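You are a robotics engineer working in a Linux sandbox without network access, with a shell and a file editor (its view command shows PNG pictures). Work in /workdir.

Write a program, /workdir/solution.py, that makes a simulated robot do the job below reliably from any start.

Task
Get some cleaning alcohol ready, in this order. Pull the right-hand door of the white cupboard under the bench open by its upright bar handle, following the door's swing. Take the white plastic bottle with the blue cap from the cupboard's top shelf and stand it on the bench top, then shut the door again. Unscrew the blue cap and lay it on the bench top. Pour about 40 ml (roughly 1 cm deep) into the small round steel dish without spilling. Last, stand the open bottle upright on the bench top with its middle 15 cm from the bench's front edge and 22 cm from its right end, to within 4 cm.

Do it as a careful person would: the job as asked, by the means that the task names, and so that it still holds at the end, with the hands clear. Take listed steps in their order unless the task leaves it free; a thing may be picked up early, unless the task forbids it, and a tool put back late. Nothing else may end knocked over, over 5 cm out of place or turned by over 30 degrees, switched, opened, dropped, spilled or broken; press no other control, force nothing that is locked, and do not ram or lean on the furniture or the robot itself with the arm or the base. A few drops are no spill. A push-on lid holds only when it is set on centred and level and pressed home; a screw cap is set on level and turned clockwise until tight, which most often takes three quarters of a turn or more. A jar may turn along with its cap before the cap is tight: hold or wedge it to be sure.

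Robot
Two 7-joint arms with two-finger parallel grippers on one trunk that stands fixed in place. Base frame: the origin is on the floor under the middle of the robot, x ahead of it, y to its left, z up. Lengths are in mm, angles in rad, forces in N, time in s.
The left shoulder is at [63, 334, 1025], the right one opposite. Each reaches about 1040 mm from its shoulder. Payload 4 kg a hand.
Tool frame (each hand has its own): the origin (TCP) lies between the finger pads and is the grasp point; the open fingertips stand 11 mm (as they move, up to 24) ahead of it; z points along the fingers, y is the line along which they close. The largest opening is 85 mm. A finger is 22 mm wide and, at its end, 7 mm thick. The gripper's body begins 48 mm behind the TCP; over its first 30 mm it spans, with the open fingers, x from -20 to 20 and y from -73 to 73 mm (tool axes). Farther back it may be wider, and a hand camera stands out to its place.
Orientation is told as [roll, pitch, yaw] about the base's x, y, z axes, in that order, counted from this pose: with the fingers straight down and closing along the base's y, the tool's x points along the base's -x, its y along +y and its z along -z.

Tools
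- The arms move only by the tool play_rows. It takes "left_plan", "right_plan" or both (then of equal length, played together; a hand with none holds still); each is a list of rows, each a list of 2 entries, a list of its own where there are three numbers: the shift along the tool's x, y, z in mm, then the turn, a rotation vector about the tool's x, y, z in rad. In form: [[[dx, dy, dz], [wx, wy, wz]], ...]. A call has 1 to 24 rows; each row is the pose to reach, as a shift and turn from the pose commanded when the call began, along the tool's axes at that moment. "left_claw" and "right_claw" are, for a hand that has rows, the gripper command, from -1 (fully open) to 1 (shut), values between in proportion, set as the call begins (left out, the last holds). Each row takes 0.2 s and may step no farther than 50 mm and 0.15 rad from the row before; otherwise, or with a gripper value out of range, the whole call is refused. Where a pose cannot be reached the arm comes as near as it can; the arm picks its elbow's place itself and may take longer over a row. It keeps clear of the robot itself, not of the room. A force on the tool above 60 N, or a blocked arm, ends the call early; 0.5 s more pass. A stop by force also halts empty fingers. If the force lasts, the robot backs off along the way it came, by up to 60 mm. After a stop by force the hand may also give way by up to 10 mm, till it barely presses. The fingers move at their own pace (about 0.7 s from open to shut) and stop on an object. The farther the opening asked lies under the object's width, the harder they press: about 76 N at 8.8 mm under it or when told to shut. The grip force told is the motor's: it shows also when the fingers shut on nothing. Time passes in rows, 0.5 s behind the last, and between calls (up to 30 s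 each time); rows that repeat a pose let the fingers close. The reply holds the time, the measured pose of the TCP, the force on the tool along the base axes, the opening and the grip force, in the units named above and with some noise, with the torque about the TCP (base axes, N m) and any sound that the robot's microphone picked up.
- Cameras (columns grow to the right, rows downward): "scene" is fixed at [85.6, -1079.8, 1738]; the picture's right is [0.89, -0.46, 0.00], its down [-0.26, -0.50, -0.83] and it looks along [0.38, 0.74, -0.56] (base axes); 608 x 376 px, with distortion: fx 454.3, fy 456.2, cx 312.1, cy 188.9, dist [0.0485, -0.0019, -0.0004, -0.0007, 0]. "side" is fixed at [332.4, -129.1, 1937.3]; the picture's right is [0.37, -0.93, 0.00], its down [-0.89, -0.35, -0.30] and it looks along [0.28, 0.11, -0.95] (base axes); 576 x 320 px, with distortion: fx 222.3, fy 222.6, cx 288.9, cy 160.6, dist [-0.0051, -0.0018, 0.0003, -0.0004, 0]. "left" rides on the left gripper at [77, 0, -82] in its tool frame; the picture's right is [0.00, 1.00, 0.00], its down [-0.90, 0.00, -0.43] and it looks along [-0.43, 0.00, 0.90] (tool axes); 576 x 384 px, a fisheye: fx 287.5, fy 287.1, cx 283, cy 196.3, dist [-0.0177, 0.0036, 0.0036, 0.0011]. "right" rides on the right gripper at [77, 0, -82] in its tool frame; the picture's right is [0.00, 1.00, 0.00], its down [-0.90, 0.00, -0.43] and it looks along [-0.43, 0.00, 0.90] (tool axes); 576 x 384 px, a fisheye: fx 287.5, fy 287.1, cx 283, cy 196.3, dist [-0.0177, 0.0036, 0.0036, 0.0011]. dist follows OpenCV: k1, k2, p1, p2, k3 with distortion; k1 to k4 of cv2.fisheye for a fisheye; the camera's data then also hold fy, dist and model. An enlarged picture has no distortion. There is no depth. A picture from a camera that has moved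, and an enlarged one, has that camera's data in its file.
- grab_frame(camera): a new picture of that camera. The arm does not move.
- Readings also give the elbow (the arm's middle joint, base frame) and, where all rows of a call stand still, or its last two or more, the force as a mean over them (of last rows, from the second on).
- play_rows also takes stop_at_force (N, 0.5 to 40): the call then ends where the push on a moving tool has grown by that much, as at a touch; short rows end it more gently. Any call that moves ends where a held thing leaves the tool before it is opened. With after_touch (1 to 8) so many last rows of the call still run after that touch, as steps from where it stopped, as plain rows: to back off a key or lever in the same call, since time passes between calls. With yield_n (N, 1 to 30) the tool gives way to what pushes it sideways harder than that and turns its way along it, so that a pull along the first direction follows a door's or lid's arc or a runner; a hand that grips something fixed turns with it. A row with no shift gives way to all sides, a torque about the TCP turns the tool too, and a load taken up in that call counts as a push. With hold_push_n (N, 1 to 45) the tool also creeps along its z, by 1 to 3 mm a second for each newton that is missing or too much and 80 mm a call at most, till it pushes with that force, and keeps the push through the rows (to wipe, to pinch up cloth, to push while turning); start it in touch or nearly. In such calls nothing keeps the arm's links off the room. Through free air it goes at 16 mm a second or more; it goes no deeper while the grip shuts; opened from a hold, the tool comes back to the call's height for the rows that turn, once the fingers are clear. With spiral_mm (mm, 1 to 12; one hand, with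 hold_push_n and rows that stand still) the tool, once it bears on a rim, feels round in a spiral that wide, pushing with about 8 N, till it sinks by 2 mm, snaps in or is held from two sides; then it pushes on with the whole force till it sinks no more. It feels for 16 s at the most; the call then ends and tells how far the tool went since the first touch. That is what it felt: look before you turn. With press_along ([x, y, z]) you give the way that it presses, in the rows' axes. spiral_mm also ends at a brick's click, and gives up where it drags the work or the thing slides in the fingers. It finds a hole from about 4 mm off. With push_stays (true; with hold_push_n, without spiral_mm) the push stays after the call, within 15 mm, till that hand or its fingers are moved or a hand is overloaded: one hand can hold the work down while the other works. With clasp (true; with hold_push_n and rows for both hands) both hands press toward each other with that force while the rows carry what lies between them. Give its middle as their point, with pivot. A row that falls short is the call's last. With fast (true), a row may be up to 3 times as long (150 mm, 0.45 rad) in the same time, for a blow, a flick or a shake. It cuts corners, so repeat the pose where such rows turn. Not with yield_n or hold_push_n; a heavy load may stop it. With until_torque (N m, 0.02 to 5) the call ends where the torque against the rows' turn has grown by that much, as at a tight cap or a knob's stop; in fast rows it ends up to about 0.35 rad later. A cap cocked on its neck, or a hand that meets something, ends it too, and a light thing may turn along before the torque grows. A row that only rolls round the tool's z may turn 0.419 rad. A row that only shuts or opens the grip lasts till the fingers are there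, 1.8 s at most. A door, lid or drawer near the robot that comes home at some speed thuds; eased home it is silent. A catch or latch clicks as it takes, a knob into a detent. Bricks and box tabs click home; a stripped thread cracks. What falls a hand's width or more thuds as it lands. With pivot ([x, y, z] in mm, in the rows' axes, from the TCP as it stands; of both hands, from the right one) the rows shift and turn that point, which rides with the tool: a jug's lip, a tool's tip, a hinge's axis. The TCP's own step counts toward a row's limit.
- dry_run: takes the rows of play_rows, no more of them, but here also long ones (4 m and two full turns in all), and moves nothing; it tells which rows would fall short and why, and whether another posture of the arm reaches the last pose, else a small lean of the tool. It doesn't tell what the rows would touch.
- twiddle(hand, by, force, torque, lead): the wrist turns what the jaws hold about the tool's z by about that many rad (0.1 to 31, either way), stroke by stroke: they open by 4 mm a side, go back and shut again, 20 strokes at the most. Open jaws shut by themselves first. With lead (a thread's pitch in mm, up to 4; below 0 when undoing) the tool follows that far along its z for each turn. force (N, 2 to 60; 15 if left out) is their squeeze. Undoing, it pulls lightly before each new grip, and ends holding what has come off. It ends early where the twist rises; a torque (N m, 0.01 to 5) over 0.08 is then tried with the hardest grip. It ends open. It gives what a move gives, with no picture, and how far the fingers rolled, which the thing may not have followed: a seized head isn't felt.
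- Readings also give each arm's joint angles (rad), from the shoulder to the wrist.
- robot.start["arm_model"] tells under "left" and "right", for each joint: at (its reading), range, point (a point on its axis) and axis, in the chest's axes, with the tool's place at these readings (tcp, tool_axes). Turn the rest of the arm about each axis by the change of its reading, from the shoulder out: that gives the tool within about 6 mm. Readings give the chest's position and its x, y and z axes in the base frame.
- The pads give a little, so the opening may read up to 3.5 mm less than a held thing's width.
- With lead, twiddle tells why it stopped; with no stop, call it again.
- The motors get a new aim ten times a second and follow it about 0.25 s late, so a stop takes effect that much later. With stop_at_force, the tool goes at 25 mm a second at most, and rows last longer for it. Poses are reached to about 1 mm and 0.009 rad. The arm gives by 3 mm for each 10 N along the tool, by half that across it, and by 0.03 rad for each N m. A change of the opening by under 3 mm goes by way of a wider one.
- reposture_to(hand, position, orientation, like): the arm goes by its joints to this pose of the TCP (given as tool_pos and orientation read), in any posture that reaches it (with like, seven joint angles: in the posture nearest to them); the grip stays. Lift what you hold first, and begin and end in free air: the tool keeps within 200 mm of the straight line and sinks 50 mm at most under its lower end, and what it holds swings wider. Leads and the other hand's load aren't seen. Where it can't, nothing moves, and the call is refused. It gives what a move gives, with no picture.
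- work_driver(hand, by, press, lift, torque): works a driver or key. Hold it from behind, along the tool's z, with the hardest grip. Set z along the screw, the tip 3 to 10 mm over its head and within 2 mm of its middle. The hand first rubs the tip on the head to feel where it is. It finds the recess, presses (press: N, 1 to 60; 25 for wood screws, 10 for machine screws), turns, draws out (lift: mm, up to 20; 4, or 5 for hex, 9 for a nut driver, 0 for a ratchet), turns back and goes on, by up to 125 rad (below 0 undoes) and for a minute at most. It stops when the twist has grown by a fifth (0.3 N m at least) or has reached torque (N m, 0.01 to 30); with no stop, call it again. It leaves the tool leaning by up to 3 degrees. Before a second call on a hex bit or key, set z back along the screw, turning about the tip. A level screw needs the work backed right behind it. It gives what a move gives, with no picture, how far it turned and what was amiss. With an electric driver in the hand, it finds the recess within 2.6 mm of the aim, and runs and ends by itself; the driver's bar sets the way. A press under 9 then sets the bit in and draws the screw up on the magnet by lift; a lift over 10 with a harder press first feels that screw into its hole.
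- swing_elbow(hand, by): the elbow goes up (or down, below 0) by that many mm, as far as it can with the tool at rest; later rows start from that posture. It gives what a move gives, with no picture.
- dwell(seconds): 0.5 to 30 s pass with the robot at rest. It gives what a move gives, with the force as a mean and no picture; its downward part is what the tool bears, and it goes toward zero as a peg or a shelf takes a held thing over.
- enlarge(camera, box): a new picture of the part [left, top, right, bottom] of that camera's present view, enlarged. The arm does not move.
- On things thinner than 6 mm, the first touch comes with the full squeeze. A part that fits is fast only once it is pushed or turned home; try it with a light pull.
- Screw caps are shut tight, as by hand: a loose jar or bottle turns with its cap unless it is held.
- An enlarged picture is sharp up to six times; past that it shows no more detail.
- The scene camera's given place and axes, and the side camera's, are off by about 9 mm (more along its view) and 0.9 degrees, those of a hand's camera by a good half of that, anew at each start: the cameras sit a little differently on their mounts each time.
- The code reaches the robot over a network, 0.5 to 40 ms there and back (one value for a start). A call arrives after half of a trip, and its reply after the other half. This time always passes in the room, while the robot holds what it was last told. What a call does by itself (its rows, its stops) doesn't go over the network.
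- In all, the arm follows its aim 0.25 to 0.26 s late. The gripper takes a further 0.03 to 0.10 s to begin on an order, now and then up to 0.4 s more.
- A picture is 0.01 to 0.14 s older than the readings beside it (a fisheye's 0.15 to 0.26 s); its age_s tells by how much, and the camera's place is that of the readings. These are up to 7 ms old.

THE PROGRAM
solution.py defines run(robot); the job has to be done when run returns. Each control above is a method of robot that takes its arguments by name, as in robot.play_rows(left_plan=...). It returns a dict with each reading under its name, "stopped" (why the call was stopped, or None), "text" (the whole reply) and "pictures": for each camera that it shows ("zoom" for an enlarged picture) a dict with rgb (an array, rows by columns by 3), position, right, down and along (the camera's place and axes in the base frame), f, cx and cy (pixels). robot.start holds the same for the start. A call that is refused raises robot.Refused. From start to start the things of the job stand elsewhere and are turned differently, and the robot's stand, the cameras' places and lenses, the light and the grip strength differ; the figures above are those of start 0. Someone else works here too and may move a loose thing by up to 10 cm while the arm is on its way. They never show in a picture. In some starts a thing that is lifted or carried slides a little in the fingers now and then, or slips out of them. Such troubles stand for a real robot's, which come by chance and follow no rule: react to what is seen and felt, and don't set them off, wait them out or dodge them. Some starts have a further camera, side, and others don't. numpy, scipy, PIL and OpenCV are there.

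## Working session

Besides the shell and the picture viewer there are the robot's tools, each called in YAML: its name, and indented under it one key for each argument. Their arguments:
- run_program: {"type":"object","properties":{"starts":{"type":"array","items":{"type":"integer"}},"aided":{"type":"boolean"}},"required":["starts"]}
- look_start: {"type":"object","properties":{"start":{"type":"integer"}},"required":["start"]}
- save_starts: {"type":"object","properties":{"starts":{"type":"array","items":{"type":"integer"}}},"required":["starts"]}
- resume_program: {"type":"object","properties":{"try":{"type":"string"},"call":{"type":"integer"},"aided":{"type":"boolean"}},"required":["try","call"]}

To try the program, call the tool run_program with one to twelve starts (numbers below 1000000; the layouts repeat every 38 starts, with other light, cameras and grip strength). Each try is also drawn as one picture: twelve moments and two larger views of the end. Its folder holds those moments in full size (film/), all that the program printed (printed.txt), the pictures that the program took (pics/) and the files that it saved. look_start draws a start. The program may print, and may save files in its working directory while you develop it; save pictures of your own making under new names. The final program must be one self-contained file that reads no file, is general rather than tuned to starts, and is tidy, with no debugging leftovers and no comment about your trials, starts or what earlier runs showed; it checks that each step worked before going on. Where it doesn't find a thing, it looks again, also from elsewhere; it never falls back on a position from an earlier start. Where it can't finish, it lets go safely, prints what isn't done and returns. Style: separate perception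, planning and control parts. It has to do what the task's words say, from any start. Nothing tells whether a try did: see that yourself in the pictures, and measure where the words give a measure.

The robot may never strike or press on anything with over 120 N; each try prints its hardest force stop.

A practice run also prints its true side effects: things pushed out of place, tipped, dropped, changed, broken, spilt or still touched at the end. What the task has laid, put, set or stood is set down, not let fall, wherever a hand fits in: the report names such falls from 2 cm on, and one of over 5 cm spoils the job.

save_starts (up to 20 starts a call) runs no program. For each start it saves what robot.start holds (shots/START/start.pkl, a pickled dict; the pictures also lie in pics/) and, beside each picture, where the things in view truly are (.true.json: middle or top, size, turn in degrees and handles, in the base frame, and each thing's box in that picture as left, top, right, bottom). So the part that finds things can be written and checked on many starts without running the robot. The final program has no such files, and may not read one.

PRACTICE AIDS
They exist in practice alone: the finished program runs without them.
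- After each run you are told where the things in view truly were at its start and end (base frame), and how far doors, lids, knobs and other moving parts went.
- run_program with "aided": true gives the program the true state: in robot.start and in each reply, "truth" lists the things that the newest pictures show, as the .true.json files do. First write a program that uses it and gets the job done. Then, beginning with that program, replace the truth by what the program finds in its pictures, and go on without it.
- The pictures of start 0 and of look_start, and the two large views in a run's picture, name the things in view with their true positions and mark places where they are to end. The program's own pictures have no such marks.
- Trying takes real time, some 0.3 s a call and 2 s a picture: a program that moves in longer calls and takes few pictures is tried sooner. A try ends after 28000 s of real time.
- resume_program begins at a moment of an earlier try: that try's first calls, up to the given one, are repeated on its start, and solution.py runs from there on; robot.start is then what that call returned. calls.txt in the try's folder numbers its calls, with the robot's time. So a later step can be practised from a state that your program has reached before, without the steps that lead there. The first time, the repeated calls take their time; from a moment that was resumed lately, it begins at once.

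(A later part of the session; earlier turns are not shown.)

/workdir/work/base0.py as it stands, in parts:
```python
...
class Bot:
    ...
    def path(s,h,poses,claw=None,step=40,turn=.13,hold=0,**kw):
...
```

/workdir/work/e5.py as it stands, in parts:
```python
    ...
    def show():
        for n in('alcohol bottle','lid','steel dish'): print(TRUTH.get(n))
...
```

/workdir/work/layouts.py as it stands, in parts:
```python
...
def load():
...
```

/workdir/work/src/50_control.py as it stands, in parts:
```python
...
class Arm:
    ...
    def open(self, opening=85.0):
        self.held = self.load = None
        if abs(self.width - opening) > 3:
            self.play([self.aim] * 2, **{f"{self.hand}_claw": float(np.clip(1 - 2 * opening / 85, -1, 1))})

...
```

run_program:
  starts: [39,40,41,42,44,46,48,62,64,65,75,45]
  aided: true

```text
start 39: the program ran to its end; ended at 815 s after 303 calls; force stops 0; side effects: none; picture: runs/011_start39/film.png
truly, at the start (base frame, mm): right bench cupboard door middle [769.0, -175.0, 529.0], turned to 0.0 degrees (shut 0.0, open 108.0); repair bench top [970.0, 360.0, 940.0], turned -90.0 degrees; steel dish middle [888.0, -56.0, 956.0], turned -41.0 degrees
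truly, at the end (base frame, mm): right bench cupboard door middle [769.0, -175.0, 529.0], turned to 0.1 degrees (shut 0.0, open 108.0); alcohol bottle middle [851.0, -151.0, 1014.0], turned -135.0 degrees; repair bench top [970.0, 360.0, 940.0], turned -90.0 degrees; steel dish middle [888.0, -56.0, 956.0], turned -41.0 degrees
truly, parts that move: right bench cupboard door turns from 0 (shut) to 108 (open) degrees: 0 at the start, 0 to 94.9 on the way, 0.1 at the end; left bench cupboard door turns from 0 (shut) to 108 (open) degrees: 0 at the start, 0 to 0 on the way, 0 at the end; temperature dial turns from 0 (shut) to 160 (open) degrees: 80 at the start, 80 to 80 on the way, 80 at the end

   #298 t=804.0 [1732] dwell {'seconds': 0.5}  left_mean force: [-0.24, -0.1, 0.04] | right_mean force: [-0.08, 0.04, -0.07]
   #299 t=804.0 [1733] grab_frame {'camera': 'left'}  
AT bottle [151, 220, 940]
BEGIN draw the hand clear 62 ('left', np.float64(0.49))
   #300 t=806.7 [1735] reposture_to L [949.6, 301.3, 1161.6] F[-0.1, -0.4, -0.3] T[0.0, -0.02, 0.0] w85.0/0.2 q[0.06, 0.76, 0.12, 1.13, 0.9, -0.16, -0.67] dq0.05 
   #301 t=809.4 [1736] reposture_to L [776.1, 649.2, 1255.4] F[0.2, 0.8, 0.1] T[0.0, 0.01, -0.02] w85.0/0.0 q[-0.1, 0.51, 0.29, 1.12, 0.61, 0.5, -0.48] dq0.01 
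   #302 t=812.0 [1738] reposture_to L [477.5, 745.8, 1268.2] F[-0.1, 0.2, -0.7] T[-0.01, -0.01, 0.0] w85.0/0.1 q[-0.3, 0.26, 0.38, 1.11, 0.33, 1.18, -0.28] dq0.04 
   #303 t=814.7 [1739] reposture_to L [250.0, 620.1, 1279.8] F[-0.3, 0.4, -0.1] T[-0.01, -0.02, 0.04] w85.0/0.0 q[-0.53, 0.01, 0.48, 1.1, 0.0, 1.85, -0.04] dq0.08 
END t 814.7 poured 38.9 {'dish': [188, 315], 'cap': [129, 69], 'bottle': [151, 220]}

start 40: the program ran to its end; ended at 876 s after 310 calls; force stops 0; side effects: solvent bottle is still touched; picture: runs/011_start40/film.png
truly, at the start (base frame, mm): right bench cupboard door middle [569.0, -25.0, 529.0], turned to 0.0 degrees (shut 0.0, open 108.0); repair bench top [770.0, 510.0, 940.0], turned -90.0 degrees; steel dish middle [552.0, 345.0, 956.0], turned 119.0 degrees
truly, at the end (base frame, mm): right bench cupboard door middle [569.0, -25.0, 529.0], turned to 0.0 degrees (shut 0.0, open 108.0); alcohol bottle middle [541.0, 361.0, 1068.0], turned -164.0 degrees; repair bench top [770.0, 510.0, 940.0], turned -90.0 degrees; steel dish middle [552.0, 345.0, 956.0], turned 119.0 degrees; lid middle [610.0, 489.0, 948.0], turned 109.0 degrees; green circuit board middle [835.0, 470.0, 945.0], turned -85.0 degrees; brass tip cleaner middle [830.0, 155.0, 957.0], turned -90.0 degrees; soldering iron cord middle [903.0, 383.0, 959.0]; soldering iron middle [941.0, 305.0, 992.0], turned 0.0 degrees; spliced lead middle [905.0, 464.0, 943.0], turned -87.0 degrees; red thumb nut middle [830.0, 619.0, 959.0], turned -88.0 degrees; hot air pencil middle [938.0, 235.0, 993.0], turned 0.0 degrees; hot air pencil cord middle [928.0, 285.0, 958.0]; board brush middle [794.0, 48.0, 948.0], turned -86.0 degrees; red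 thumb nut middle [829.0, 650.0, 959.0], turned -88.0 degrees; soldering iron stand middle [951.0, 305.0, 980.0], turned -90.0 degrees
truly, parts that move: right bench cupboard door turns from 0 (shut) to 108 (open) degrees: 0 at the start, 0 to 95.1 on the way, 0 at the end; left bench cupboard door turns from 0 (shut) to 108 (open) degrees: 0 at the start, 0 to 0 on the way, 0 at the end
le down 0 []
FAILURE no clear way to set the bottle down
Trying again: no clear way to set the bottle down.
BEGIN set the bottle down 0 []
FAILURE no clear way to set the bottle down
Trying again: no clear way to set the bottle down.
BEGIN set the bottle down 0 []
FAILURE no clear way to set the bottle down
Trying again: no clear way to set the bottle down.
BEGIN set the bottle down 0 []
FAILURE no clear way to set the bottle down
on.py", line 1171, in set_bottle_aside
    stroke, _ = self.begin(self.planner.rank(strokes, tries=12) if self.capped else [], "set the bottle down")
                ~~~~~~~~~~^^^^^^^^^^^^^^^^^^^^^^^^^^^^^^^^^^^^^^^^^^^^^^^^^^^^^^^^^^^^^^^^^^^^^^^^^^^^^^^^^^^^
  File "solution.py", line 1341, in begin
    st,a=_begin(self,r,p)
         ~~~~~~^^^^^^^^^^
  File "solution.py", line 987, in begin
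    raise Failure(f"no clear way to {purpose}")
<run_path>.Failure: no clear way to set the bottle down

END t 875.8 poured 50.8 {'dish': [52, 566], 'cap': [110, 710]}

start 41: the program ran to its end; ended at 836 s after 308 calls; force stops 0; side effects: none; picture: runs/011_start41/film.png
truly, at the start (base frame, mm): right bench cupboard door middle [669.0, -175.0, 529.0], turned to 0.0 degrees (shut 0.0, open 108.0); repair bench top [870.0, 360.0, 940.0], turned -90.0 degrees; steel dish middle [722.0, 108.0, 956.0], turned -118.0 degrees
truly, at the end (base frame, mm): right bench cupboard door middle [669.0, -175.0, 529.0], turned to 0.0 degrees (shut 0.0, open 108.0); alcohol bottle middle [750.0, -151.0, 1014.0], turned 48.0 degrees; repair bench top [870.0, 360.0, 940.0], turned -90.0 degrees; steel dish middle [722.0, 108.0, 956.0], turned -118.0 degrees
truly, parts that move: right bench cupboard door turns from 0 (shut) to 108 (open) degrees: 0 at the start, 0 to 94.9 on the way, 0 at the end; left bench cupboard door turns from 0 (shut) to 108 (open) degrees: 0 at the start, 0 to 0 on the way, 0 at the end; top bench drawer unit drawer slides from 0 (shut) to 475 (open) mm: 0 at the start, 0 to 0 on the way, 0 at the end
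 -0.3, -0.1] T[0.0, 0.04, 0.0] w85.2/0.0 q[0.27, 0.65, 1.53, 2.0, 0.51, -1.02, -1.51] dq0.01 
   #304 t=826.9 [1625] reposture_to R [503.7, -853.0, 1278.5] F[0.9, 0.0, -0.3] T[0.03, 0.01, -0.02] w85.2/0.0 q[0.18, 0.49, 1.36, 1.83, 0.35, -0.43, -1.13] dq0.08 
   #305 t=829.2 [1628] reposture_to R [420.2, -893.7, 1265.4] F[0.2, 0.7, -0.9] T[-0.02, 0.03, -0.02] w85.2/0.0 q[0.12, 0.39, 1.28, 1.65, 0.32, 0.13, -0.94] dq0.02 
   #306 t=831.6 [1630] reposture_to R [353.4, -859.6, 1242.7] F[1.3, -0.7, -0.1] T[-0.02, -0.02, 0.0] w85.2/0.1 q[0.03, 0.26, 1.14, 1.47, 0.22, 0.7, -0.64] dq0.01 
   #307 t=834.0 [1632] reposture_to R [305.3, -760.4, 1241.5] F[-0.1, 0.1, 0.1] T[0.02, 0.01, 0.01] w85.2/0.1 q[-0.04, 0.13, 1.03, 1.29, 0.1, 1.28, -0.33] dq0.00 
   #308 t=836.4 [1634] reposture_to R [250.0, -619.9, 1279.6] F[-1.0, 1.0, 0.3] T[-0.01, 0.01, 0.0] w85.2/0.0 q[-0.05, 0.0, 0.96, 1.11, 0.0, 1.85, -0.04] dq0.06 
END t 836.4 poured 39.6 {'dish': [122, 479], 'cap': [139, 791], 'bottle': [150, 220]}

start 42: the program ran to its end; ended at 418 s after 225 calls; force stops 0; side effects: solvent bottle is still touched; picture: runs/011_start42/film.png
truly, at the start (base frame, mm): right bench cupboard door middle [719.0, -224.0, 529.0], turned to 0.0 degrees (shut 0.0, open 108.0); repair bench top [920.0, 310.0, 940.0], turned -90.0 degrees; steel dish middle [859.0, -105.0, 956.0], turned 30.0 degrees
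truly, at the end (base frame, mm): right bench cupboard door middle [719.0, -224.0, 529.0], turned to 0.0 degrees (shut 0.0, open 108.0); alcohol bottle middle [690.0, 243.0, 1027.0], turned 21.0 degrees; repair bench top [920.0, 310.0, 940.0], turned -90.0 degrees; steel dish middle [859.0, -105.0, 956.0], turned 30.0 degrees; lid middle [732.0, 48.0, 948.0], turned 112.0 degrees; green circuit board middle [985.0, 270.0, 945.0], turned -85.0 degrees; brass tip cleaner middle [980.0, -45.0, 957.0], turned -90.0 degrees; red thumb nut middle [980.0, 419.0, 959.0], turned -88.0 degrees; board brush middle [944.0, -152.0, 948.0], turned -86.0 degrees; red thumb nut middle [979.0, 450.0, 959.0], turned -88.0 degrees; drone frame middle [995.0, 435.0, 951.0], turned -88.0 degrees; soldering iron cord middle [1053.0, 184.0, 959.0]; soldering iron middle [1091.0, 105.0, 992.0], turned 0.0 degrees; spliced lead middle [1055.0, 264.0, 943.0], turned -87.0 degrees; hot air pencil middle [1088.0, 35.0, 993.0], turned 0.0 degrees; hot air pencil cord middle [1078.0, 85.0, 958.0]
truly, parts that move: right bench cupboard door turns from 0 (shut) to 108 (open) degrees: 0 at the start, 0 to 95 on the way, 0 at the end; left bench cupboard door turns from 0 (shut) to 108 (open) degrees: 0 at the start, 0 to 0 on the way, 0 at the end; top bench drawer unit drawer slides from 0 (shut) to 475 (open) mm: 0 at the start, 0 to 0 on the way, 0 at the end
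0.59, 0.66, -0.43, 1.48, -1.92] dq0.05 
   #223 t=416.4 [717] reposture_to L [740.4, 119.3, 1182.8] F[-0.1, -0.4, -0.1] T[0.02, -0.04, -0.03] w29.3/67.7 q[0.43, 0.7, 0.48, 0.55, -0.41, 1.44, -1.45] dq0.07 
   #224 t=418.4 [720] reposture_to L [694.1, 95.5, 1035.0] F[-0.2, 0.7, 0.3] T[0.01, -0.01, -0.01] w0.1/52.6 q[0.46, 0.83, 0.34, 0.65, -0.27, 1.51, -1.04] dq0.01 
FAILURE the cap has left the left hand
Trying again: the cap has left the left hand.
ecent call last):
  File "solution.py", line 1354, in run
    try: _run(robot)
         ~~~~^^^^^^^
  File "solution.py", line 1296, in run
    job.persist(step)
    ~~~~~~~~~~~^^^^^^
  File "solution.py", line 1285, in persist
    return step()
  File "solution.py", line 1220, in lay_cap
    stroke, _ = self.begin(laying_strokes(self.planner, arm.hand), "lay the cap down")
                                                        ^^^^^^^^
AttributeError: 'NoneType' object has no attribute 'hand'

END t 418.4 poured 0.0 {'dish': [209, 315]}

start 44: the program ran to its end; ended at 856 s after 348 calls; force stops 0; side effects: none; picture: runs/011_start44/film.png
truly, at the start (base frame, mm): right bench cupboard door middle [632.0, 385.0, 529.0], turned to 0.0 degrees (shut 0.0, open 108.0); repair bench top [396.0, 905.0, 940.0], turned -45.0 degrees; steel dish middle [542.0, 694.0, 956.0], turned -107.0 degrees
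truly, at the end (base frame, mm): right bench cupboard door middle [632.0, 385.0, 529.0], turned to -0.0 degrees (shut 0.0, open 108.0); alcohol bottle middle [672.0, 460.0, 1014.0], turned 48.0 degrees; repair bench top [396.0, 905.0, 940.0], turned -45.0 degrees; steel dish middle [542.0, 694.0, 956.0], turned -107.0 degrees; lid middle [517.0, 544.0, 948.0], turned 95.0 degrees
truly, parts that move: right bench cupboard door turns from 0 (shut) to 108 (open) degrees: 0 at the start, 0 to 94.8 on the way, -0 at the end; left bench cupboard door turns from 0 (shut) to 108 (open) degrees: 0 at the start, 0 to 0 on the way, 0 at the end

   #342 t=846.8 [1656] dwell {'seconds': 0.5}  left_mean force: [-0.05, -0.11, -0.06] | right_mean force: [-0.15, 0.37, 0.44]
   #343 t=846.8 [1657] grab_frame {'camera': 'left'}  
AT bottle [151, 221, 940]
BEGIN draw the hand clear 73 ('left', np.float64(0.49))
   #344 t=848.7 [1659] reposture_to L [494.1, 390.2, 1076.9] F[0.8, -0.3, 0.3] T[0.01, 0.04, 0.0] w85.1/0.1 q[0.82, 0.81, 0.88, 1.34, 0.43, 1.63, -1.67] dq0.00 
   #345 t=851.0 [1661] reposture_to L [443.9, 480.4, 1153.8] F[0.1, 1.3, -0.6] T[-0.01, -0.01, -0.02] w85.1/0.1 q[0.62, 0.53, 0.98, 1.26, 0.3, 1.7, -1.14] dq0.02 
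   #346 t=853.3 [1663] reposture_to L [362.8, 560.5, 1221.7] F[0.5, -0.2, -0.1] T[0.0, 0.01, -0.02] w85.1/0.0 q[0.41, 0.26, 1.09, 1.18, 0.16, 1.78, -0.59] dq0.04 
   #347 t=855.6 [1665] reposture_to L [250.0, 620.2, 1279.9] F[0.0, -0.5, -0.1] T[0.02, 0.0, 0.03] w85.1/0.1 q[0.18, -0.0, 1.19, 1.11, 0.01, 1.85, -0.04] dq0.06 
END t 855.6 poured 37.4 {'dish': [224, 478], 'cap': [100, 390], 'bottle': [151, 221]}

start 46: the program ran to its end; ended at 682 s after 297 calls; force stops 0; side effects: none; picture: runs/011_start46/film.png
truly, at the start (base frame, mm): right bench cupboard door middle [569.0, -225.0, 529.0], turned to 0.0 degrees (shut 0.0, open 108.0); repair bench top [770.0, 310.0, 940.0], turned -90.0 degrees; steel dish middle [637.0, -102.0, 956.0], turned -56.0 degrees; brass tip cleaner middle [830.0, -45.0, 957.0], turned -90.0 degrees; board brush middle [794.0, -152.0, 948.0], turned -86.0 degrees
truly, at the end (base frame, mm): right bench cupboard door middle [569.0, -225.0, 529.0], turned to -0.0 degrees (shut 0.0, open 108.0); alcohol bottle middle [650.0, -199.0, 1014.0], turned 74.0 degrees; repair bench top [770.0, 310.0, 940.0], turned -90.0 degrees; steel dish middle [637.0, -102.0, 956.0], turned -56.0 degrees
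truly, parts that move: right bench cupboard door turns from 0 (shut) to 108 (open) degrees: 0 at the start, 0 to 94.9 on the way, -0 at the end; left bench cupboard door turns from 0 (shut) to 108 (open) degrees: 0 at the start, 0 to 0 on the way, 0 at the end; top bench drawer unit drawer slides from 0 (shut) to 475 (open) mm: 0 at the start, 0 to 0 on the way, 0 at the end
1, -0.5, 0.0] T[-0.01, -0.01, 0.05] w85.5/0.1 q[-1.94, 0.25, 2.46, 2.28, 0.74, 1.81, -1.22] dq0.03 
   #293 t=674.1 [1386] reposture_to R [116.9, -195.8, 1164.2] F[0.6, 0.9, -0.2] T[0.0, 0.0, -0.01] w85.5/0.0 q[-1.46, 0.3, 2.32, 2.21, 0.68, 1.83, -0.81] dq0.02 
   #294 t=676.1 [1387] reposture_to R [-77.5, -232.9, 1154.7] F[0.4, 0.1, -0.4] T[-0.02, 0.02, 0.02] w85.5/0.1 q[-1.28, 0.22, 1.8, 1.92, 0.51, 1.85, -0.62] dq0.00 
   #295 t=678.2 [1389] reposture_to R [-151.6, -432.1, 1150.7] F[-0.4, 0.5, -0.3] T[0.0, 0.0, 0.0] w85.5/0.0 q[-1.12, 0.16, 1.26, 1.65, 0.34, 1.85, -0.44] dq0.01 
   #296 t=680.2 [1391] reposture_to R [-11.9, -624.8, 1188.0] F[0.0, -0.5, 0.0] T[0.0, -0.03, 0.0] w85.5/0.1 q[-0.88, 0.09, 0.82, 1.37, 0.17, 1.85, -0.24] dq0.08 
   #297 t=682.4 [1393] reposture_to R [250.3, -619.8, 1280.3] F[-0.4, -0.1, -0.2] T[0.01, 0.0, 0.01] w85.5/0.0 q[-0.7, 0.02, 0.3, 1.09, 0.0, 1.85, -0.05] dq0.09 
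END t 682.4 poured 66.2 {'dish': [137, 319], 'cap': [68, 531], 'bottle': [150, 222]}

start 48: the program ran to its end; ended at 840 s after 333 calls; force stops 0; side effects: none; picture: runs/011_start48/film.png
truly, at the start (base frame, mm): right bench cupboard door middle [619.0, -75.0, 529.0], turned to 0.0 degrees (shut 0.0, open 108.0); repair bench top [820.0, 460.0, 940.0], turned -90.0 degrees; steel dish middle [691.0, 166.0, 956.0], turned 119.0 degrees
truly, at the end (base frame, mm): right bench cupboard door middle [619.0, -75.0, 529.0], turned to 0.0 degrees (shut 0.0, open 108.0); alcohol bottle middle [699.0, -51.0, 1014.0], turned -58.0 degrees; repair bench top [820.0, 460.0, 940.0], turned -90.0 degrees; steel dish middle [691.0, 166.0, 956.0], turned 119.0 degrees
truly, parts that move: right bench cupboard door turns from 0 (shut) to 108 (open) degrees: 0 at the start, 0 to 95 on the way, 0 at the end; left bench cupboard door turns from 0 (shut) to 108 (open) degrees: 0 at the start, 0 to 0 on the way, 0 at the end
0.02, 0.02, 0.0] w85.3/0.0 q[-2.37, -0.57, -1.83, 1.61, 0.64, -0.5, -0.7] dq0.03 
   #329 t=831.9 [1569] reposture_to L [654.4, 583.7, 1398.3] F[-0.4, -0.6, -0.2] T[0.02, -0.03, 0.01] w85.3/0.0 q[-2.34, -0.35, -1.72, 1.52, 0.6, 0.11, -0.63] dq0.10 
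   #330 t=834.3 [1571] reposture_to L [472.5, 712.0, 1355.6] F[-0.2, 0.2, -0.1] T[0.0, -0.03, -0.04] w85.3/0.1 q[-2.28, -0.16, -1.54, 1.42, 0.35, 0.68, -0.38] dq0.04 
   #331 t=836.7 [1573] reposture_to L [307.1, 716.9, 1259.2] F[-0.4, 0.9, -0.4] T[-0.02, -0.01, 0.01] w85.3/0.0 q[-2.19, 0.03, -1.33, 1.33, 0.23, 1.27, -0.25] dq0.08 
   #332 t=839.2 [1575] reposture_to L [179.8, 631.5, 1206.8] F[0.2, 0.1, -0.3] T[-0.03, -0.04, 0.01] w85.3/0.0 q[-2.15, 0.24, -1.2, 1.22, 0.13, 1.87, -0.12] dq0.07 
   #333 t=840.4 [1577] reposture_to L [250.9, 620.1, 1280.4] F[-0.8, -0.6, -0.3] T[0.01, 0.04, 0.02] w85.3/0.0 q[-2.04, 0.15, -1.32, 1.06, 0.21, 1.87, -0.23] dq0.01 
END t 840.4 poured 37.4 {'dish': [141, 437], 'cap': [199, 69], 'bottle': [149, 220]}

start 62: the program ran to its end; ended at 816 s after 330 calls; force stops 0; side effects: none; picture: runs/011_start62/film.png
truly, at the start (base frame, mm): right bench cupboard door middle [619.0, -75.0, 529.0], turned to 0.0 degrees (shut 0.0, open 108.0); repair bench top [820.0, 460.0, 940.0], turned -90.0 degrees; steel dish middle [590.0, -76.0, 956.0], turned 143.0 degrees
truly, at the end (base frame, mm): right bench cupboard door middle [619.0, -75.0, 529.0], turned to 0.0 degrees (shut 0.0, open 108.0); alcohol bottle middle [701.0, -50.0, 1014.0], turned 162.0 degrees; repair bench top [820.0, 460.0, 940.0], turned -90.0 degrees; steel dish middle [590.0, -76.0, 956.0], turned 143.0 degrees
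truly, parts that move: right bench cupboard door turns from 0 (shut) to 108 (open) degrees: 0 at the start, 0 to 95.4 on the way, 0 at the end; left bench cupboard door turns from 0 (shut) to 108 (open) degrees: 0 at the start, 0 to 0 on the way, 0 at the end; temperature dial turns from 0 (shut) to 160 (open) degrees: 80 at the start, 80 to 80 on the way, 80 at the end
'right'}  
AT bottle [151, 221, 940]
BEGIN draw the hand clear 66 ('right', np.float64(0.49))
   #323 t=806.9 [1730] reposture_to R [617.9, 11.2, 1093.1] F[0.2, -0.5, 0.0] T[0.01, 0.02, 0.0] w85.2/0.1 q[1.14, 1.06, 0.46, 0.71, 0.87, 1.65, -1.55] dq0.02 
   #324 t=808.9 [1732] reposture_to R [525.2, -122.6, 1124.4] F[-0.4, -0.8, -0.4] T[0.02, -0.02, -0.02] w85.2/0.1 q[1.04, 0.67, 0.53, 0.98, 0.42, 1.75, -1.35] dq0.01 
   #325 t=811.0 [1734] reposture_to R [389.7, -173.5, 1153.1] F[0.4, -0.4, 0.3] T[-0.02, 0.04, 0.0] w85.2/0.2 q[0.92, 0.27, 0.59, 1.25, -0.04, 1.82, -1.15] dq0.05 
   #326 t=813.5 [1736] reposture_to R [405.9, -416.8, 1226.3] F[-0.2, -0.1, -0.1] T[-0.02, 0.0, 0.02] w85.2/0.1 q[0.56, 0.13, 0.89, 1.18, -0.01, 1.84, -0.59] dq0.04 
   #327 t=815.8 [1738] reposture_to R [249.1, -620.1, 1279.6] F[-0.3, 0.7, 0.2] T[-0.02, -0.03, -0.02] w85.2/0.0 q[0.12, 0.0, 1.13, 1.11, 0.0, 1.86, -0.03] dq0.11 
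END t 815.8 poured 39.4 {'dish': [40, 195], 'cap': [70, 599], 'bottle': [151, 221]}

start 64: the program ran to its end; ended at 842 s after 351 calls; force stops 0; side effects: none; picture: runs/011_start64/film.png
truly, at the start (base frame, mm): right bench cupboard door middle [669.0, -224.0, 529.0], turned to 0.0 degrees (shut 0.0, open 108.0); repair bench top [870.0, 310.0, 940.0], turned -90.0 degrees; steel dish middle [755.0, 211.0, 956.0], turned 99.0 degrees
truly, at the end (base frame, mm): right bench cupboard door middle [669.0, -224.0, 529.0], turned to 0.0 degrees (shut 0.0, open 108.0); alcohol bottle middle [750.0, -199.0, 1014.0], turned -83.0 degrees; repair bench top [870.0, 310.0, 940.0], turned -90.0 degrees; steel dish middle [755.0, 211.0, 956.0], turned 99.0 degrees
truly, parts that move: right bench cupboard door turns from 0 (shut) to 108 (open) degrees: 0 at the start, 0 to 95.2 on the way, 0 at the end; top bench drawer unit drawer slides from 0 (shut) to 475 (open) mm: 0 at the start, 0 to 0 on the way, 0 at the end; second bench drawer unit drawer slides from 0 (shut) to 475 (open) mm: 0 at the start, 0 to 0 on the way, 0 at the end; left bench cupboard door turns from 0 (shut) to 108 (open) degrees: 0 at the start, 0 to 0 on the way, 0 at the end
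frame {'camera': 'left'}  
AT bottle [150, 221, 940]
BEGIN draw the hand clear 56 ('left', np.float64(0.49))
   #347 t=833.7 [1548] reposture_to L [660.3, -159.8, 1095.4] F[-1.1, 0.1, 0.6] T[0.02, -0.02, 0.02] w85.3/0.1 q[1.49, 1.07, 1.0, 1.18, 0.8, 0.68, -1.81] dq0.01 
   #348 t=835.9 [1549] reposture_to L [701.2, 55.4, 1333.1] F[-0.1, 0.7, -0.2] T[0.0, -0.01, 0.0] w85.3/0.2 q[1.32, 0.88, 1.25, 1.01, 0.68, 0.94, -1.34] dq0.01 
   #349 t=837.9 [1551] reposture_to L [623.7, 292.6, 1494.0] F[-0.2, 0.0, -0.8] T[0.01, 0.01, 0.01] w85.3/0.1 q[1.17, 0.68, 1.47, 0.84, 0.59, 1.2, -0.89] dq0.02 
   #350 t=839.9 [1553] reposture_to L [417.6, 547.8, 1426.6] F[0.4, -0.4, 0.2] T[0.0, 0.06, 0.03] w85.3/0.2 q[1.16, 0.34, 1.83, 0.98, 0.29, 1.52, -0.45] dq0.01 
   #351 t=841.9 [1555] reposture_to L [249.7, 620.4, 1279.2] F[1.2, -0.7, 0.1] T[0.01, -0.01, 0.0] w85.3/0.1 q[1.1, -0.0, 2.15, 1.11, -0.0, 1.85, 0.0] dq0.05 
END t 841.9 poured 48.6 {'dish': [155, 631], 'cap': [59, 328], 'bottle': [150, 221]}

start 65: the program ran to its end; ended at 861 s after 325 calls; force stops 0; side effects: none; picture: runs/011_start65/film.png
truly, at the start (base frame, mm): right bench cupboard door middle [569.0, -125.0, 529.0], turned to 0.0 degrees (shut 0.0, open 108.0); repair bench top [770.0, 410.0, 940.0], turned -90.0 degrees; steel dish middle [706.0, 273.0, 956.0], turned 87.0 degrees
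truly, at the end (base frame, mm): right bench cupboard door middle [569.0, -125.0, 529.0], turned to 0.0 degrees (shut 0.0, open 108.0); alcohol bottle middle [649.0, -101.0, 1014.0], turned -32.0 degrees; repair bench top [770.0, 410.0, 940.0], turned -90.0 degrees; steel dish middle [706.0, 273.0, 956.0], turned 87.0 degrees
truly, parts that move: right bench cupboard door turns from 0 (shut) to 108 (open) degrees: 0 at the start, 0 to 95.4 on the way, 0 at the end; left bench cupboard door turns from 0 (shut) to 108 (open) degrees: 0 at the start, 0 to 0 on the way, 0 at the end; top bench drawer unit drawer slides from 0 (shut) to 475 (open) mm: 0 at the start, 0 to 0 on the way, 0 at the end; temperature dial turns from 0 (shut) to 160 (open) degrees: 80 at the start, 80 to 80 on the way, 80 at the end; hot air switch turns from -18 (shut) to 18 (open) degrees: -18 at the start, -18 to -18 on the way, -18 at the end
19 t=852.1 [1765] dwell {'seconds': 0.5}  left_mean force: [-0.04, -0.13, -0.09] | right_mean force: [-0.11, -0.35, 0.01]
   #320 t=852.1 [1766] grab_frame {'camera': 'right'}  
AT bottle [149, 220, 940]
BEGIN draw the hand clear 66 ('right', np.float64(0.49))
   #321 t=854.1 [1768] reposture_to R [545.3, -17.7, 1182.0] F[0.2, -0.5, 0.1] T[0.01, 0.03, 0.02] w85.1/0.0 q[1.07, 0.72, -0.06, 1.13, 1.29, 1.78, -1.84] dq0.03 
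   #322 t=856.5 [1770] reposture_to R [539.6, -336.0, 1217.7] F[0.2, -0.3, -0.2] T[-0.03, 0.01, -0.04] w85.1/0.0 q[0.62, 0.48, 0.2, 1.12, 0.87, 1.81, -1.25] dq0.00 
   #323 t=859.0 [1772] reposture_to R [405.3, -533.5, 1239.4] F[0.3, 0.1, 1.2] T[0.05, 0.0, 0.02] w85.1/0.0 q[0.17, 0.25, 0.45, 1.11, 0.44, 1.84, -0.65] dq0.03 
   #324 t=861.4 [1774] reposture_to R [249.7, -620.0, 1280.2] F[0.6, 0.2, 0.2] T[0.02, -0.04, -0.02] w85.1/0.2 q[-0.33, 0.01, 0.69, 1.1, -0.0, 1.86, -0.04] dq0.09 
END t 861.4 poured 41.9 {'dish': [206, 594], 'cap': [61, 740], 'bottle': [149, 220]}

start 75: the program ran to its end; ended at 769 s after 306 calls; force stops 0; side effects: none; picture: runs/011_start75/film.png
truly, at the start (base frame, mm): right bench cupboard door middle [596.0, 420.0, 529.0], turned to 0.0 degrees (shut 0.0, open 108.0); repair bench top [361.0, 940.0, 940.0], turned -45.0 degrees; steel dish middle [473.0, 538.0, 956.0], turned -171.0 degrees
truly, at the end (base frame, mm): right bench cupboard door middle [596.0, 420.0, 529.0], turned to 0.1 degrees (shut 0.0, open 108.0); alcohol bottle middle [636.0, 494.0, 1014.0], turned -163.0 degrees; repair bench top [361.0, 940.0, 940.0], turned -45.0 degrees; steel dish middle [473.0, 538.0, 956.0], turned -171.0 degrees; lid middle [339.0, 735.0, 948.0], turned 96.0 degrees
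truly, parts that move: right bench cupboard door turns from 0 (shut) to 108 (open) degrees: 0 at the start, 0 to 94.6 on the way, 0.1 at the end; left bench cupboard door turns from 0 (shut) to 108 (open) degrees: 0 at the start, 0 to 0 on the way, 0 at the end
2, -0.01] w85.3/0.1 q[-1.99, -0.51, -2.0, 1.23, -2.25, 0.58, 1.46] dq0.79 
DQ
   #301 t=760.1 [1427] reposture_to R [552.0, -399.6, 1665.3] F[-0.7, -1.2, -0.6] T[0.01, 0.02, -0.04] w85.3/0.1 q[-2.01, -0.2, -1.08, 1.36, -2.13, 1.08, 0.75] dq0.10 
   #302 t=762.4 [1428] reposture_to R [548.0, -382.6, 1554.6] F[0.9, 0.3, -0.7] T[0.01, 0.03, -0.01] w85.3/0.0 q[-1.87, -0.16, -0.91, 1.3, -1.6, 1.28, 0.52] dq0.08 
   #303 t=764.6 [1430] reposture_to R [497.7, -436.9, 1426.0] F[0.3, -0.3, 0.3] T[-0.01, -0.02, 0.04] w85.3/0.1 q[-1.82, -0.1, -0.83, 1.22, -1.08, 1.5, 0.32] dq0.04 
   #304 t=766.9 [1432] reposture_to R [393.3, -529.7, 1323.2] F[-0.9, -0.8, -0.3] T[-0.01, -0.04, 0.02] w85.3/0.1 q[-1.64, -0.02, -0.68, 1.14, -0.51, 1.68, 0.11] dq0.02 
   #305 t=769.2 [1434] reposture_to R [249.4, -620.1, 1280.6] F[-0.5, -0.9, 0.9] T[0.06, 0.02, -0.01] w85.3/0.1 q[-1.56, 0.05, -0.62, 1.07, 0.05, 1.86, -0.09] dq0.12 
END t 769.2 poured 44.7 {'dish': [65, 366], 'cap': [109, 600], 'bottle': [149, 220]}

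start 45: the program ran to its end; ended at 767 s after 305 calls; force stops 0; side effects: none; picture: runs/011_start45/film.png
truly, at the start (base frame, mm): right bench cupboard door middle [719.0, -175.0, 529.0], turned to 0.0 degrees (shut 0.0, open 108.0); repair bench top [920.0, 360.0, 940.0], turned -90.0 degrees; steel dish middle [700.0, -50.0, 956.0], turned 59.0 degrees
truly, at the end (base frame, mm): right bench cupboard door middle [719.0, -175.0, 529.0], turned to 0.0 degrees (shut 0.0, open 108.0); alcohol bottle middle [799.0, -152.0, 1014.0], turned -13.0 degrees; repair bench top [920.0, 360.0, 940.0], turned -90.0 degrees; steel dish middle [700.0, -50.0, 956.0], turned 59.0 degrees
truly, parts that move: right bench cupboard door turns from 0 (shut) to 108 (open) degrees: 0 at the start, 0 to 94.7 on the way, 0 at the end; left bench cupboard door turns from 0 (shut) to 108 (open) degrees: 0 at the start, 0 to 0 on the way, 0 at the end; top bench drawer unit drawer slides from 0 (shut) to 475 (open) mm: 0 at the start, 0 to 0 on the way, 0 at the end
right'}  
AT bottle [149, 219, 940]
BEGIN draw the hand clear 57 ('right', np.float64(0.49))
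   #301 t=756.0 [1499] reposture_to R [919.9, -467.9, 1184.1] F[-0.5, -0.1, 0.2] T[0.03, -0.04, 0.01] w85.1/0.1 q[-0.3, 0.88, 0.26, 1.0, 1.21, -0.91, -0.89] dq0.01 
   #302 t=758.7 [1502] reposture_to R [829.2, -755.4, 1323.7] F[0.0, 0.0, -0.6] T[0.02, -0.02, 0.02] w85.1/0.0 q[-0.44, 0.66, 0.21, 1.03, 0.9, -0.21, -0.64] dq0.03 
   #303 t=761.4 [1504] reposture_to R [593.9, -898.2, 1343.8] F[0.2, -0.3, 0.2] T[0.01, -0.02, 0.0] w85.1/0.1 q[-0.55, 0.45, 0.23, 1.04, 0.6, 0.48, -0.46] dq0.01 
   #304 t=764.1 [1506] reposture_to R [382.2, -830.5, 1294.2] F[0.1, -0.4, 0.1] T[0.01, 0.01, 0.05] w85.1/0.1 q[-0.69, 0.23, 0.2, 1.07, 0.31, 1.16, -0.26] dq0.02 
   #305 t=766.8 [1509] reposture_to R [249.8, -619.4, 1280.5] F[-0.2, -0.4, 0.3] T[0.02, -0.03, -0.02] w85.1/0.0 q[-0.78, 0.02, 0.22, 1.09, 0.0, 1.86, -0.05] dq0.02 
END t 766.8 poured 43.9 {'dish': [50, 321], 'cap': [58, 759], 'bottle': [149, 219]}
```

```bash
cd /workdir; for d in runs/011_*; do echo "== $d: $(cat $d/summary.txt | grep -av 'click\|END\|^ \|\^\^' | cut -c1-150 | head -16 | sed 's/, 940\]/]/' | tr '\n' ';')"; done
```

```text
== runs/011_start39: #1 DQ;#58 AT dish [188, 315];#111 AT bottle [160, 221, 537];#121 SLID [ 3.7  0.4 -0.2] tilt -0.1 axis [ 97.8  -0.2 -20.6] [ 97.8   0.  -20.8];#140 AT bottle [59, 190];#227 AT cap [129, 69];#292 SLID [-2.3  0.  -1.5] tilt 0.7 axis [ 98.5   0.  -17.4] [ 98.5   0.  -17.4];#299 AT bottle [151, 220];
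== runs/011_start40: #1 DQ;#5 DQ;#35 DQ;#66 AT dish [52, 566];#87 DQ;#89 DQ;#119 AT bottle [295, 250, 537];#150 AT bottle [110, 360];#155 DQ;#201 DQ;#202 DQ;#237 AT cap [110, 710];#309 FAILURE no clear way to set the bottle down;#309 FAILURE no clear way to set the bottle down;#309 FAILURE no clear way to set the bottle down;#309 FAILURE no clear way to set the bottle down;
== runs/011_start41: #1 DQ;#38 DQ;#60 DQ;#60 AT dish [122, 479];#81 DQ;#101 DQ;#112 AT bottle [233, 226, 537];#140 AT bottle [61, 670];#184 DQ;#225 AT cap [139, 791];#301 AT bottle [150, 220];
== runs/011_start42: #63 AT dish [209, 315];#115 AT bottle [144, 261, 537];#135 SLID [-17.2  -0.1   1.7] tilt 9.8 axis [ 93.1   0.2 -36.5] [ 97.8   0.  -20.8];#142 AT bottle [60, 660];#194 DQ;#224 FAILURE the cap has left the left hand;#224 ecent call last):;AttributeError: 'NoneType' object has no attribute 'hand';;
== runs/011_start44: #36 DQ;#61 AT dish [224, 478];#112 AT bottle [184, 248, 537];#146 AT bottle [62, 171];#156 DQ;#240 AT cap [100, 390];#343 AT bottle [151, 221];
== runs/011_start45: #1 DQ;#58 AT dish [50, 321];#109 AT bottle [180, 258, 537];#138 AT bottle [61, 609];#227 AT cap [58, 759];#300 AT bottle [149, 219];
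== runs/011_start46: #40 DQ;#62 AT dish [137, 319];#116 AT bottle [248, 239, 537];#139 SLID [-42.2  -0.6  20.7] tilt 4.7 axis [ 96.4   2.  -26.5] [ 94.    0.  -34.2];#146 AT bottle [60, 719];#246 AT cap [68, 531];#289 AT bottle [150, 222];
== runs/011_start48: #5 DQ;#60 AT dish [141, 437];#113 AT bottle [295, 248, 537];#149 AT bottle [61, 70];#152 DQ;#156 DQ;#175 DQ;#201 DQ;#250 AT cap [199, 69];#326 AT bottle [149, 220];
== runs/011_start62: #1 DQ;#15 DQ;#57 AT dish [40, 195];#110 DQ;#111 DQ;#122 AT bottle [305, 236, 537];#141 DQ;#155 AT bottle [70, 431];#204 DQ;#252 AT cap [70, 599];#322 AT bottle [151, 221];
== runs/011_start64: #70 DQ;#70 AT dish [155, 631];#96 DQ;#126 AT bottle [208, 265, 537];#155 AT bottle [61, 130];#160 DQ;#201 DQ;#202 DQ;#204 DQ;#216 FAILURE no clear way on with the bottle;#272 AT cap [59, 328];#346 AT bottle [150, 221];
== runs/011_start65: #35 DQ;#59 DQ;#59 AT dish [206, 594];#84 DQ;#117 AT bottle [279, 201, 537];#144 AT bottle [60, 500];#196 DQ;#197 DQ;#237 AT cap [61, 740];#320 AT bottle [149, 220];
== runs/011_start75: #56 DQ;#56 AT dish [65, 366];#108 AT bottle [214, 238, 537];#133 SLID [-4.8 -0.1  0.6] tilt 3.0 axis [ 92.5   0.  -38. ] [ 94.   -0.  -34.2];#140 AT bottle [61, 120];#227 AT cap [109, 600];#299 AT bottle [149, 220];#300 DQ;
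```

```bash
cd /workdir && cat > work/show.sh <<'E'
# show.sh run from to
awk -v a=$2 -v b=$3 '{ if (match($0,/^   #[0-9]+ /)) n=substr($0,5,RLENGTH-5)+0; if (n>=a && n<=b) print }' $(ls /workdir/runs/$1/log.txt /workdir/runs/$1/printed.txt 2>/dev/null | head -1) | sed -E "s/ \[[0-9]+\] / /; s/^ +//; s/reposture_to/rp/; s/play_rows/pl/; s/_mean force//g; s/'//g; s/, /,/g" | if [ -z "$4" ]; then sed -E 's/ q\[[^]]*\]//'; else cat; fi | grep -av "seconds: 0.5" | cut -c1-200
E
bash work/show.sh 011_start46 121 146; echo; bash work/show.sh 011_start42 120 138;  bash work/show.sh 011_start42 214 224
```

```text
#121 t=213.6 pl R [711.5,-182.6,616.8] F[0.9,-0.4,-0.2] T[0.01,0.0,0.01] w85.3/0.1 
#123 t=214.6 grab_frame {camera: right}  
#124 t=215.8 pl R [743.7,-183.1,604.0] F[-0.5,-0.5,0.5] T[0.0,-0.04,-0.01] w85.3/0.1 
#125 t=217.6 pl {right_claw: -0.06} R [743.3,-182.3,603.8] F[0.1,0.8,0.0] T[0.01,0.0,0.0] w50.0/38.0 
#127 t=218.6 grab_frame {camera: right}  
#128 t=219.8 pl R [744.2,-183.2,619.2] F[0.1,0.3,-1.5] T[0.03,0.0,0.02] w50.0/38.0 
#130 t=220.8 grab_frame {camera: right}  
#131 t=224.7 pl R [557.7,-230.5,687.5] F[0.3,-0.7,-1.4] T[0.01,0.02,-0.05] w50.0/43.9 
BEGIN set the bottle down 268 (right,np.float64(1.0))
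#132 t=228.0 rp R [446.0,-144.8,705.8] F[-0.2,-0.3,-1.4] T[0.02,0.03,0.0] w50.0/43.8 dq0.03 
#133 t=229.8 rp R [432.1,-133.8,866.3] F[0.1,-0.4,-1.8] T[-0.05,0.05,-0.02] w50.0/43.5 dq0.03 
#134 t=231.5 rp R [383.8,-170.7,1013.3] F[0.4,0.3,-1.2] T[-0.06,0.05,-0.01] w50.0/44.1 dq0.03 
#135 t=234.1 rp R [574.8,55.2,1098.0] F[0.0,0.7,-2.1] T[-0.01,0.03,-0.02] w50.0/43.7 dq0.01 
#136 t=236.9 rp R [621.6,248.0,1238.7] F[-1.0,1.1,-2.3] T[-0.07,-0.03,-0.02] w50.0/44.2 dq0.03 
#137 t=239.3 rp R [558.3,296.3,1061.6] F[0.4,-0.1,-1.5] T[-0.02,-0.01,0.02] w50.0/43.9 dq0.02 
#139 t=240.3 grab_frame {camera: right}  
SLID [-42.2  -0.6  20.7] tilt 4.7 axis [ 96.4   2.  -26.5] [ 94.    0.  -34.2]
#140 t=241.2 pl R [552.6,291.6,1078.0] F[-0.3,0.6,-1.1] T[-0.02,-0.01,-0.01] w50.0/44.1 
#141 t=242.6 pl {stop_at_force: 5} R [552.2,290.3,1061.8] F[0.3,0.3,-1.7] T[-0.01,0.01,0.01] w50.0/44.3 
#142 t=245.0 pl {stop_at_force: 3} R [551.6,291.3,1052.7] F[0.6,-0.2,0.2] T[0.03,0.0,0.02] w50.0/44.1 stopped in row 10 (right hand): the force on the tool changed by as much as was asked; the command
#143 t=246.3 pl {right_claw: -1.0} R [551.6,291.3,1052.7] F[0.1,-0.1,0.3] T[0.0,0.0,0.01] w85.6/0.1 
#144 t=248.2 pl R [505.3,237.3,1073.0] F[0.9,-0.5,-0.3] T[-0.01,0.0,0.0] w85.6/0.0 
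#146 t=249.2 grab_frame {camera: right}  
AT bottle [60,719,940]
BEGIN draw the hand clear 67 (right,np.float64(0.49))

#121 t=215.5 grab_frame {camera: right}  
#122 t=216.6 pl R [791.1,-160.1,604.2] F[-0.4,0.1,0.0] T[0.02,0.0,0.01] w85.3/0.1 
#123 t=218.1 pl {right_claw: -0.06} R [791.5,-159.6,604.5] F[0.7,0.1,-0.2] T[-0.03,-0.03,-0.03] w50.4/39.0 
#125 t=219.1 grab_frame {camera: right}  
#126 t=220.3 pl R [790.9,-159.1,618.9] F[0.6,-0.2,-1.5] T[-0.01,0.01,0.01] w49.8/39.0 
#128 t=221.3 grab_frame {camera: right}  
#129 t=224.0 pl R [707.4,-229.6,686.7] F[-0.7,-0.2,-0.8] T[-0.01,-0.02,-0.02] w49.8/38.8 
BEGIN set the bottle down 477 (right,np.float64(1.0))
#130 t=226.6 rp R [595.6,-126.4,628.0] F[0.8,1.2,-2.4] T[0.04,0.05,-0.01] w49.8/37.2 dq0.01 
#131 t=228.6 rp R [559.1,238.9,829.8] F[0.0,0.3,-1.6] T[0.02,-0.01,0.01] w49.7/37.5 dq0.01 
#132 t=230.4 rp R [406.6,426.8,1205.0] F[-0.5,-0.1,-1.1] T[-0.04,-0.01,0.0] w49.7/37.0 dq0.01 
#133 t=232.8 rp R [707.4,238.1,1061.8] F[-0.4,-1.1,-1.4] T[-0.03,0.03,0.04] w49.7/37.5 dq0.02 
#135 t=233.8 grab_frame {camera: right}  
SLID [-17.2  -0.1   1.7] tilt 9.8 axis [ 93.1   0.2 -36.5] [ 97.8   0.  -20.8]
#136 t=234.9 pl R [710.3,240.3,1048.8] F[-0.2,0.4,-1.6] T[0.01,0.0,0.02] w49.7/36.8 
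#137 t=236.2 pl {stop_at_force: 5} R [710.3,240.0,1032.3] F[0.2,0.4,-1.7] T[0.03,0.01,0.02] w49.7/37.1 
#138 t=238.7 pl {stop_at_force: 3} R [710.7,240.4,1023.2] F[0.2,0.6,0.7] T[-0.03,0.03,0.0] w49.7/37.2 stopped in row 10 (right hand): the force on the tool changed by as much as was asked; the command
#215 t=366.3 grab_frame {camera: right}  
#216 t=368.4 pl L [666.0,246.3,1108.5] F[0.5,0.6,0.0] T[-0.02,-0.02,0.01] w55.4/0.0 
#217 t=369.9 pl {left_claw: 0.46} L [666.8,246.1,1108.8] F[-0.1,-0.5,0.3] T[-0.01,-0.04,0.02] w29.3/52.4 
#219 t=407.3 twiddle {by: -12,force: 40,lead: -3} L [664.1,247.0,1119.1] F[0.4,0.3,-0.5] T[0.02,-0.02,-0.02] w29.8/67.7 fingers rolled: -7.697 | strokes: 4 | stopped: it has come off its thread and is
#220 t=409.9 pl L [651.4,248.8,1162.5] F[-0.5,-0.4,0.2] T[-0.01,0.0,-0.02] w29.3/68.0 
BEGIN lay the cap down 541 (left,np.float64(1.0))
#221 t=412.2 rp L [685.4,208.0,1167.7] F[0.9,-0.4,0.8] T[0.0,0.0,0.06] w29.3/68.0 dq0.03 
#222 t=414.3 rp L [714.7,164.5,1174.0] F[-0.2,0.0,0.4] T[0.03,0.0,0.01] w29.3/67.7 dq0.05 
#223 t=416.4 rp L [740.4,119.3,1182.8] F[-0.1,-0.4,-0.1] T[0.02,-0.04,-0.03] w29.3/67.7 dq0.07 
#224 t=418.4 rp L [694.1,95.5,1035.0] F[-0.2,0.7,0.3] T[0.01,-0.01,-0.01] w0.1/52.6 dq0.01 
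FAILURE the cap has left the left hand
Trying again: the cap has left the left hand.
ecent call last):
File "solution.py",line 1354,in run
try: _run(robot)
~~~~^^^^^^^
File "solution.py",line 1296,in run
job.persist(step)
~~~~~~~~~~~^^^^^^
File "solution.py",line 1285,in persist
return step()
File "solution.py",line 1220,in lay_cap
stroke,_ = self.begin(laying_strokes(self.planner,arm.hand),"lay the cap down")
^^^^^^^^
AttributeError: NoneType object has no attribute hand

END t 418.4 poured 0.0 {dish: [209,315]}
```

```bash
cd /workdir && cat > work/pourlog.py <<'E'
import re,sys,json,glob,os,numpy as np
for d in sys.argv[1:]:
    f=d+'/log.txt' if os.path.exists(d+'/log.txt') else d+'/printed.txt'
    R=[r for r in json.load(open(d+'/records.json'))['rec'] if 'check_aim' in r['tag']]
    if not R: continue
    h=R[0]['camera']; rows=[]
    for l in open(f,errors='ignore'):
        m=re.match(r"\s+#(\d+) .*dwell \{'seconds': ([\d.]+)\}.*"+h+r"_mean force: \[.*?, .*?, (.*?)\]",l)
        if m and float(m[2])>1: rows.append((int(m[1]),float(m[2]),float(m[3])))
    tare=np.mean([r[2] for r in rows[:3]]); s=''
    for n,T,F in rows[3:]:
        t=next((r['truth']['alcohol bottle'].get('tilt') for r in R if r['call']>n),'..'); s+=(f' {t}:' if T<10 else '/')+f'{(F-tare)/.00775:.0f}'
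    print(d[-7:],h[0],f'{tare:.2f}',s)
E
python3 work/pourlog.py runs/011_*; grep -ah -B1 "^DQ" runs/011_start{64,48,62}/printed.txt | grep -a reposture | sed -E 's/F\[.*q\[/q[/; s/t=.*reposture_to//' | head -14
```

```text
start39 l -1.51  70:3 72:1 72:-9 74:9 76:1 77:10 79:-11 80:20/19/16 82:31/31/37 ..:38/38/40
start40 r -1.47  70:-5 71:-1 73:3 74:-6 76:4 78:-6 79:-3 81:16 82:21/25/26 84:30/37/37 84:43/35/34 ..:40/52/49
start41 r -1.46  70:5 72:-6 73:-0 74:-0 76:-8 78:-8 79:-7 80:11 82:20/18/22 84:29/33/27 ..:47/38/41
start44 l -1.50  70:9 72:1 73:5 74:3 76:4 77:-9 79:9 80:9 82:27/36/31 ..:35/40/35
start45 r -1.51  70:14 72:4 73:-5 75:4 76:5 78:6 79:1 81:12 82:23/28/22 ..:44/40/48
start46 r -1.48  70:-1 71:6 ..:75/70/62
start48 l -1.48  70:-3 71:-1 73:1 74:4 76:5 77:-9 79:-10 80:6 82:8 83:27/34/40 ..:39/41/34
start62 r -1.45  70:-1 72:3 73:-3 74:-4 76:-8 77:1 79:-15 80:0 82:35/22/23 ..:35/37/41
start64 l -1.53  70:-7 72:-4 73:-2 75:16 76:11 78:16 79:18 81:18 82:32/25/32 ..:43/47/50
start65 r -1.47  70:1 71:3 73:1 74:-9 76:1 77:8 79:14 80:1 82:9 83:27/37/35 84:28/35/39 ..:32/45/39
start75 r -1.51  70:10 71:-0 73:-9 75:-2 76:-3 77:3 79:-3 80:7 82:31/29/29 ..:45/47/42
   #70  R [249.9, -620.0, 1280.2] q[1.25, -0.0, 2.3, 1.11, 0.0, 1.85, 0.0] dq0.17 
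   #96  L [250.0, 619.6, 1280.4] q[0.85, 0.0, 1.89, 1.11, 0.0, 1.86, -0.01] dq0.19 
   #160  R [249.7, -619.7, 1279.7] q[0.02, -0.0, 1.02, 1.11, 0.01, 1.85, -0.04] dq0.20 
   #201  L [608.0, 158.7, 1288.3] q[1.37, 0.91, 1.9, 1.03, -0.36, 1.32, -0.59] dq0.32 
   #202  L [589.3, -175.4, 1131.0] q[1.64, 1.34, 1.77, 1.0, -0.39, 0.98, -0.89] dq0.63 
   #204  L [584.3, -290.1, 1019.8] q[1.65, 1.49, 1.63, 0.95, -0.34, 0.74, -1.24] dq1.07 
   #5  R [387.5, -158.1, 1236.9] q[0.52, 0.02, 0.08, 1.25, -0.04, 1.68, 1.9] dq0.17 
   #152  R [574.5, -479.4, 1554.7] q[1.37, 0.58, 2.0, 1.59, 1.71, 0.31, 1.56] dq0.22 
   #156  R [250.3, -619.4, 1280.6] q[1.35, -0.01, 2.4, 1.1, 0.01, 1.86, 0.0] dq0.29 
   #175  R [249.5, -620.4, 1279.6] q[1.3, -0.0, 2.35, 1.11, 0.0, 1.85, 0.0] dq0.17 
   #201  L [249.1, 620.5, 1280.0] q[-0.8, 0.02, 0.2, 1.09, 0.0, 1.85, -0.05] dq0.38 
   #1  L [369.0, 187.5, 1264.4] q[0.44, -0.03, 0.07, 1.2, -0.06, 1.77, 1.95] dq0.18 
   #15  L [536.9, 295.4, 1135.4] q[-0.56, 0.06, -0.32, 1.75, -0.62, 0.94, 1.12] dq0.18 
   #110  R [370.7, -402.4, 1842.5] q[-2.3, -0.62, -1.17, 1.01, 1.87, 0.84, -2.13] dq0.35 
```

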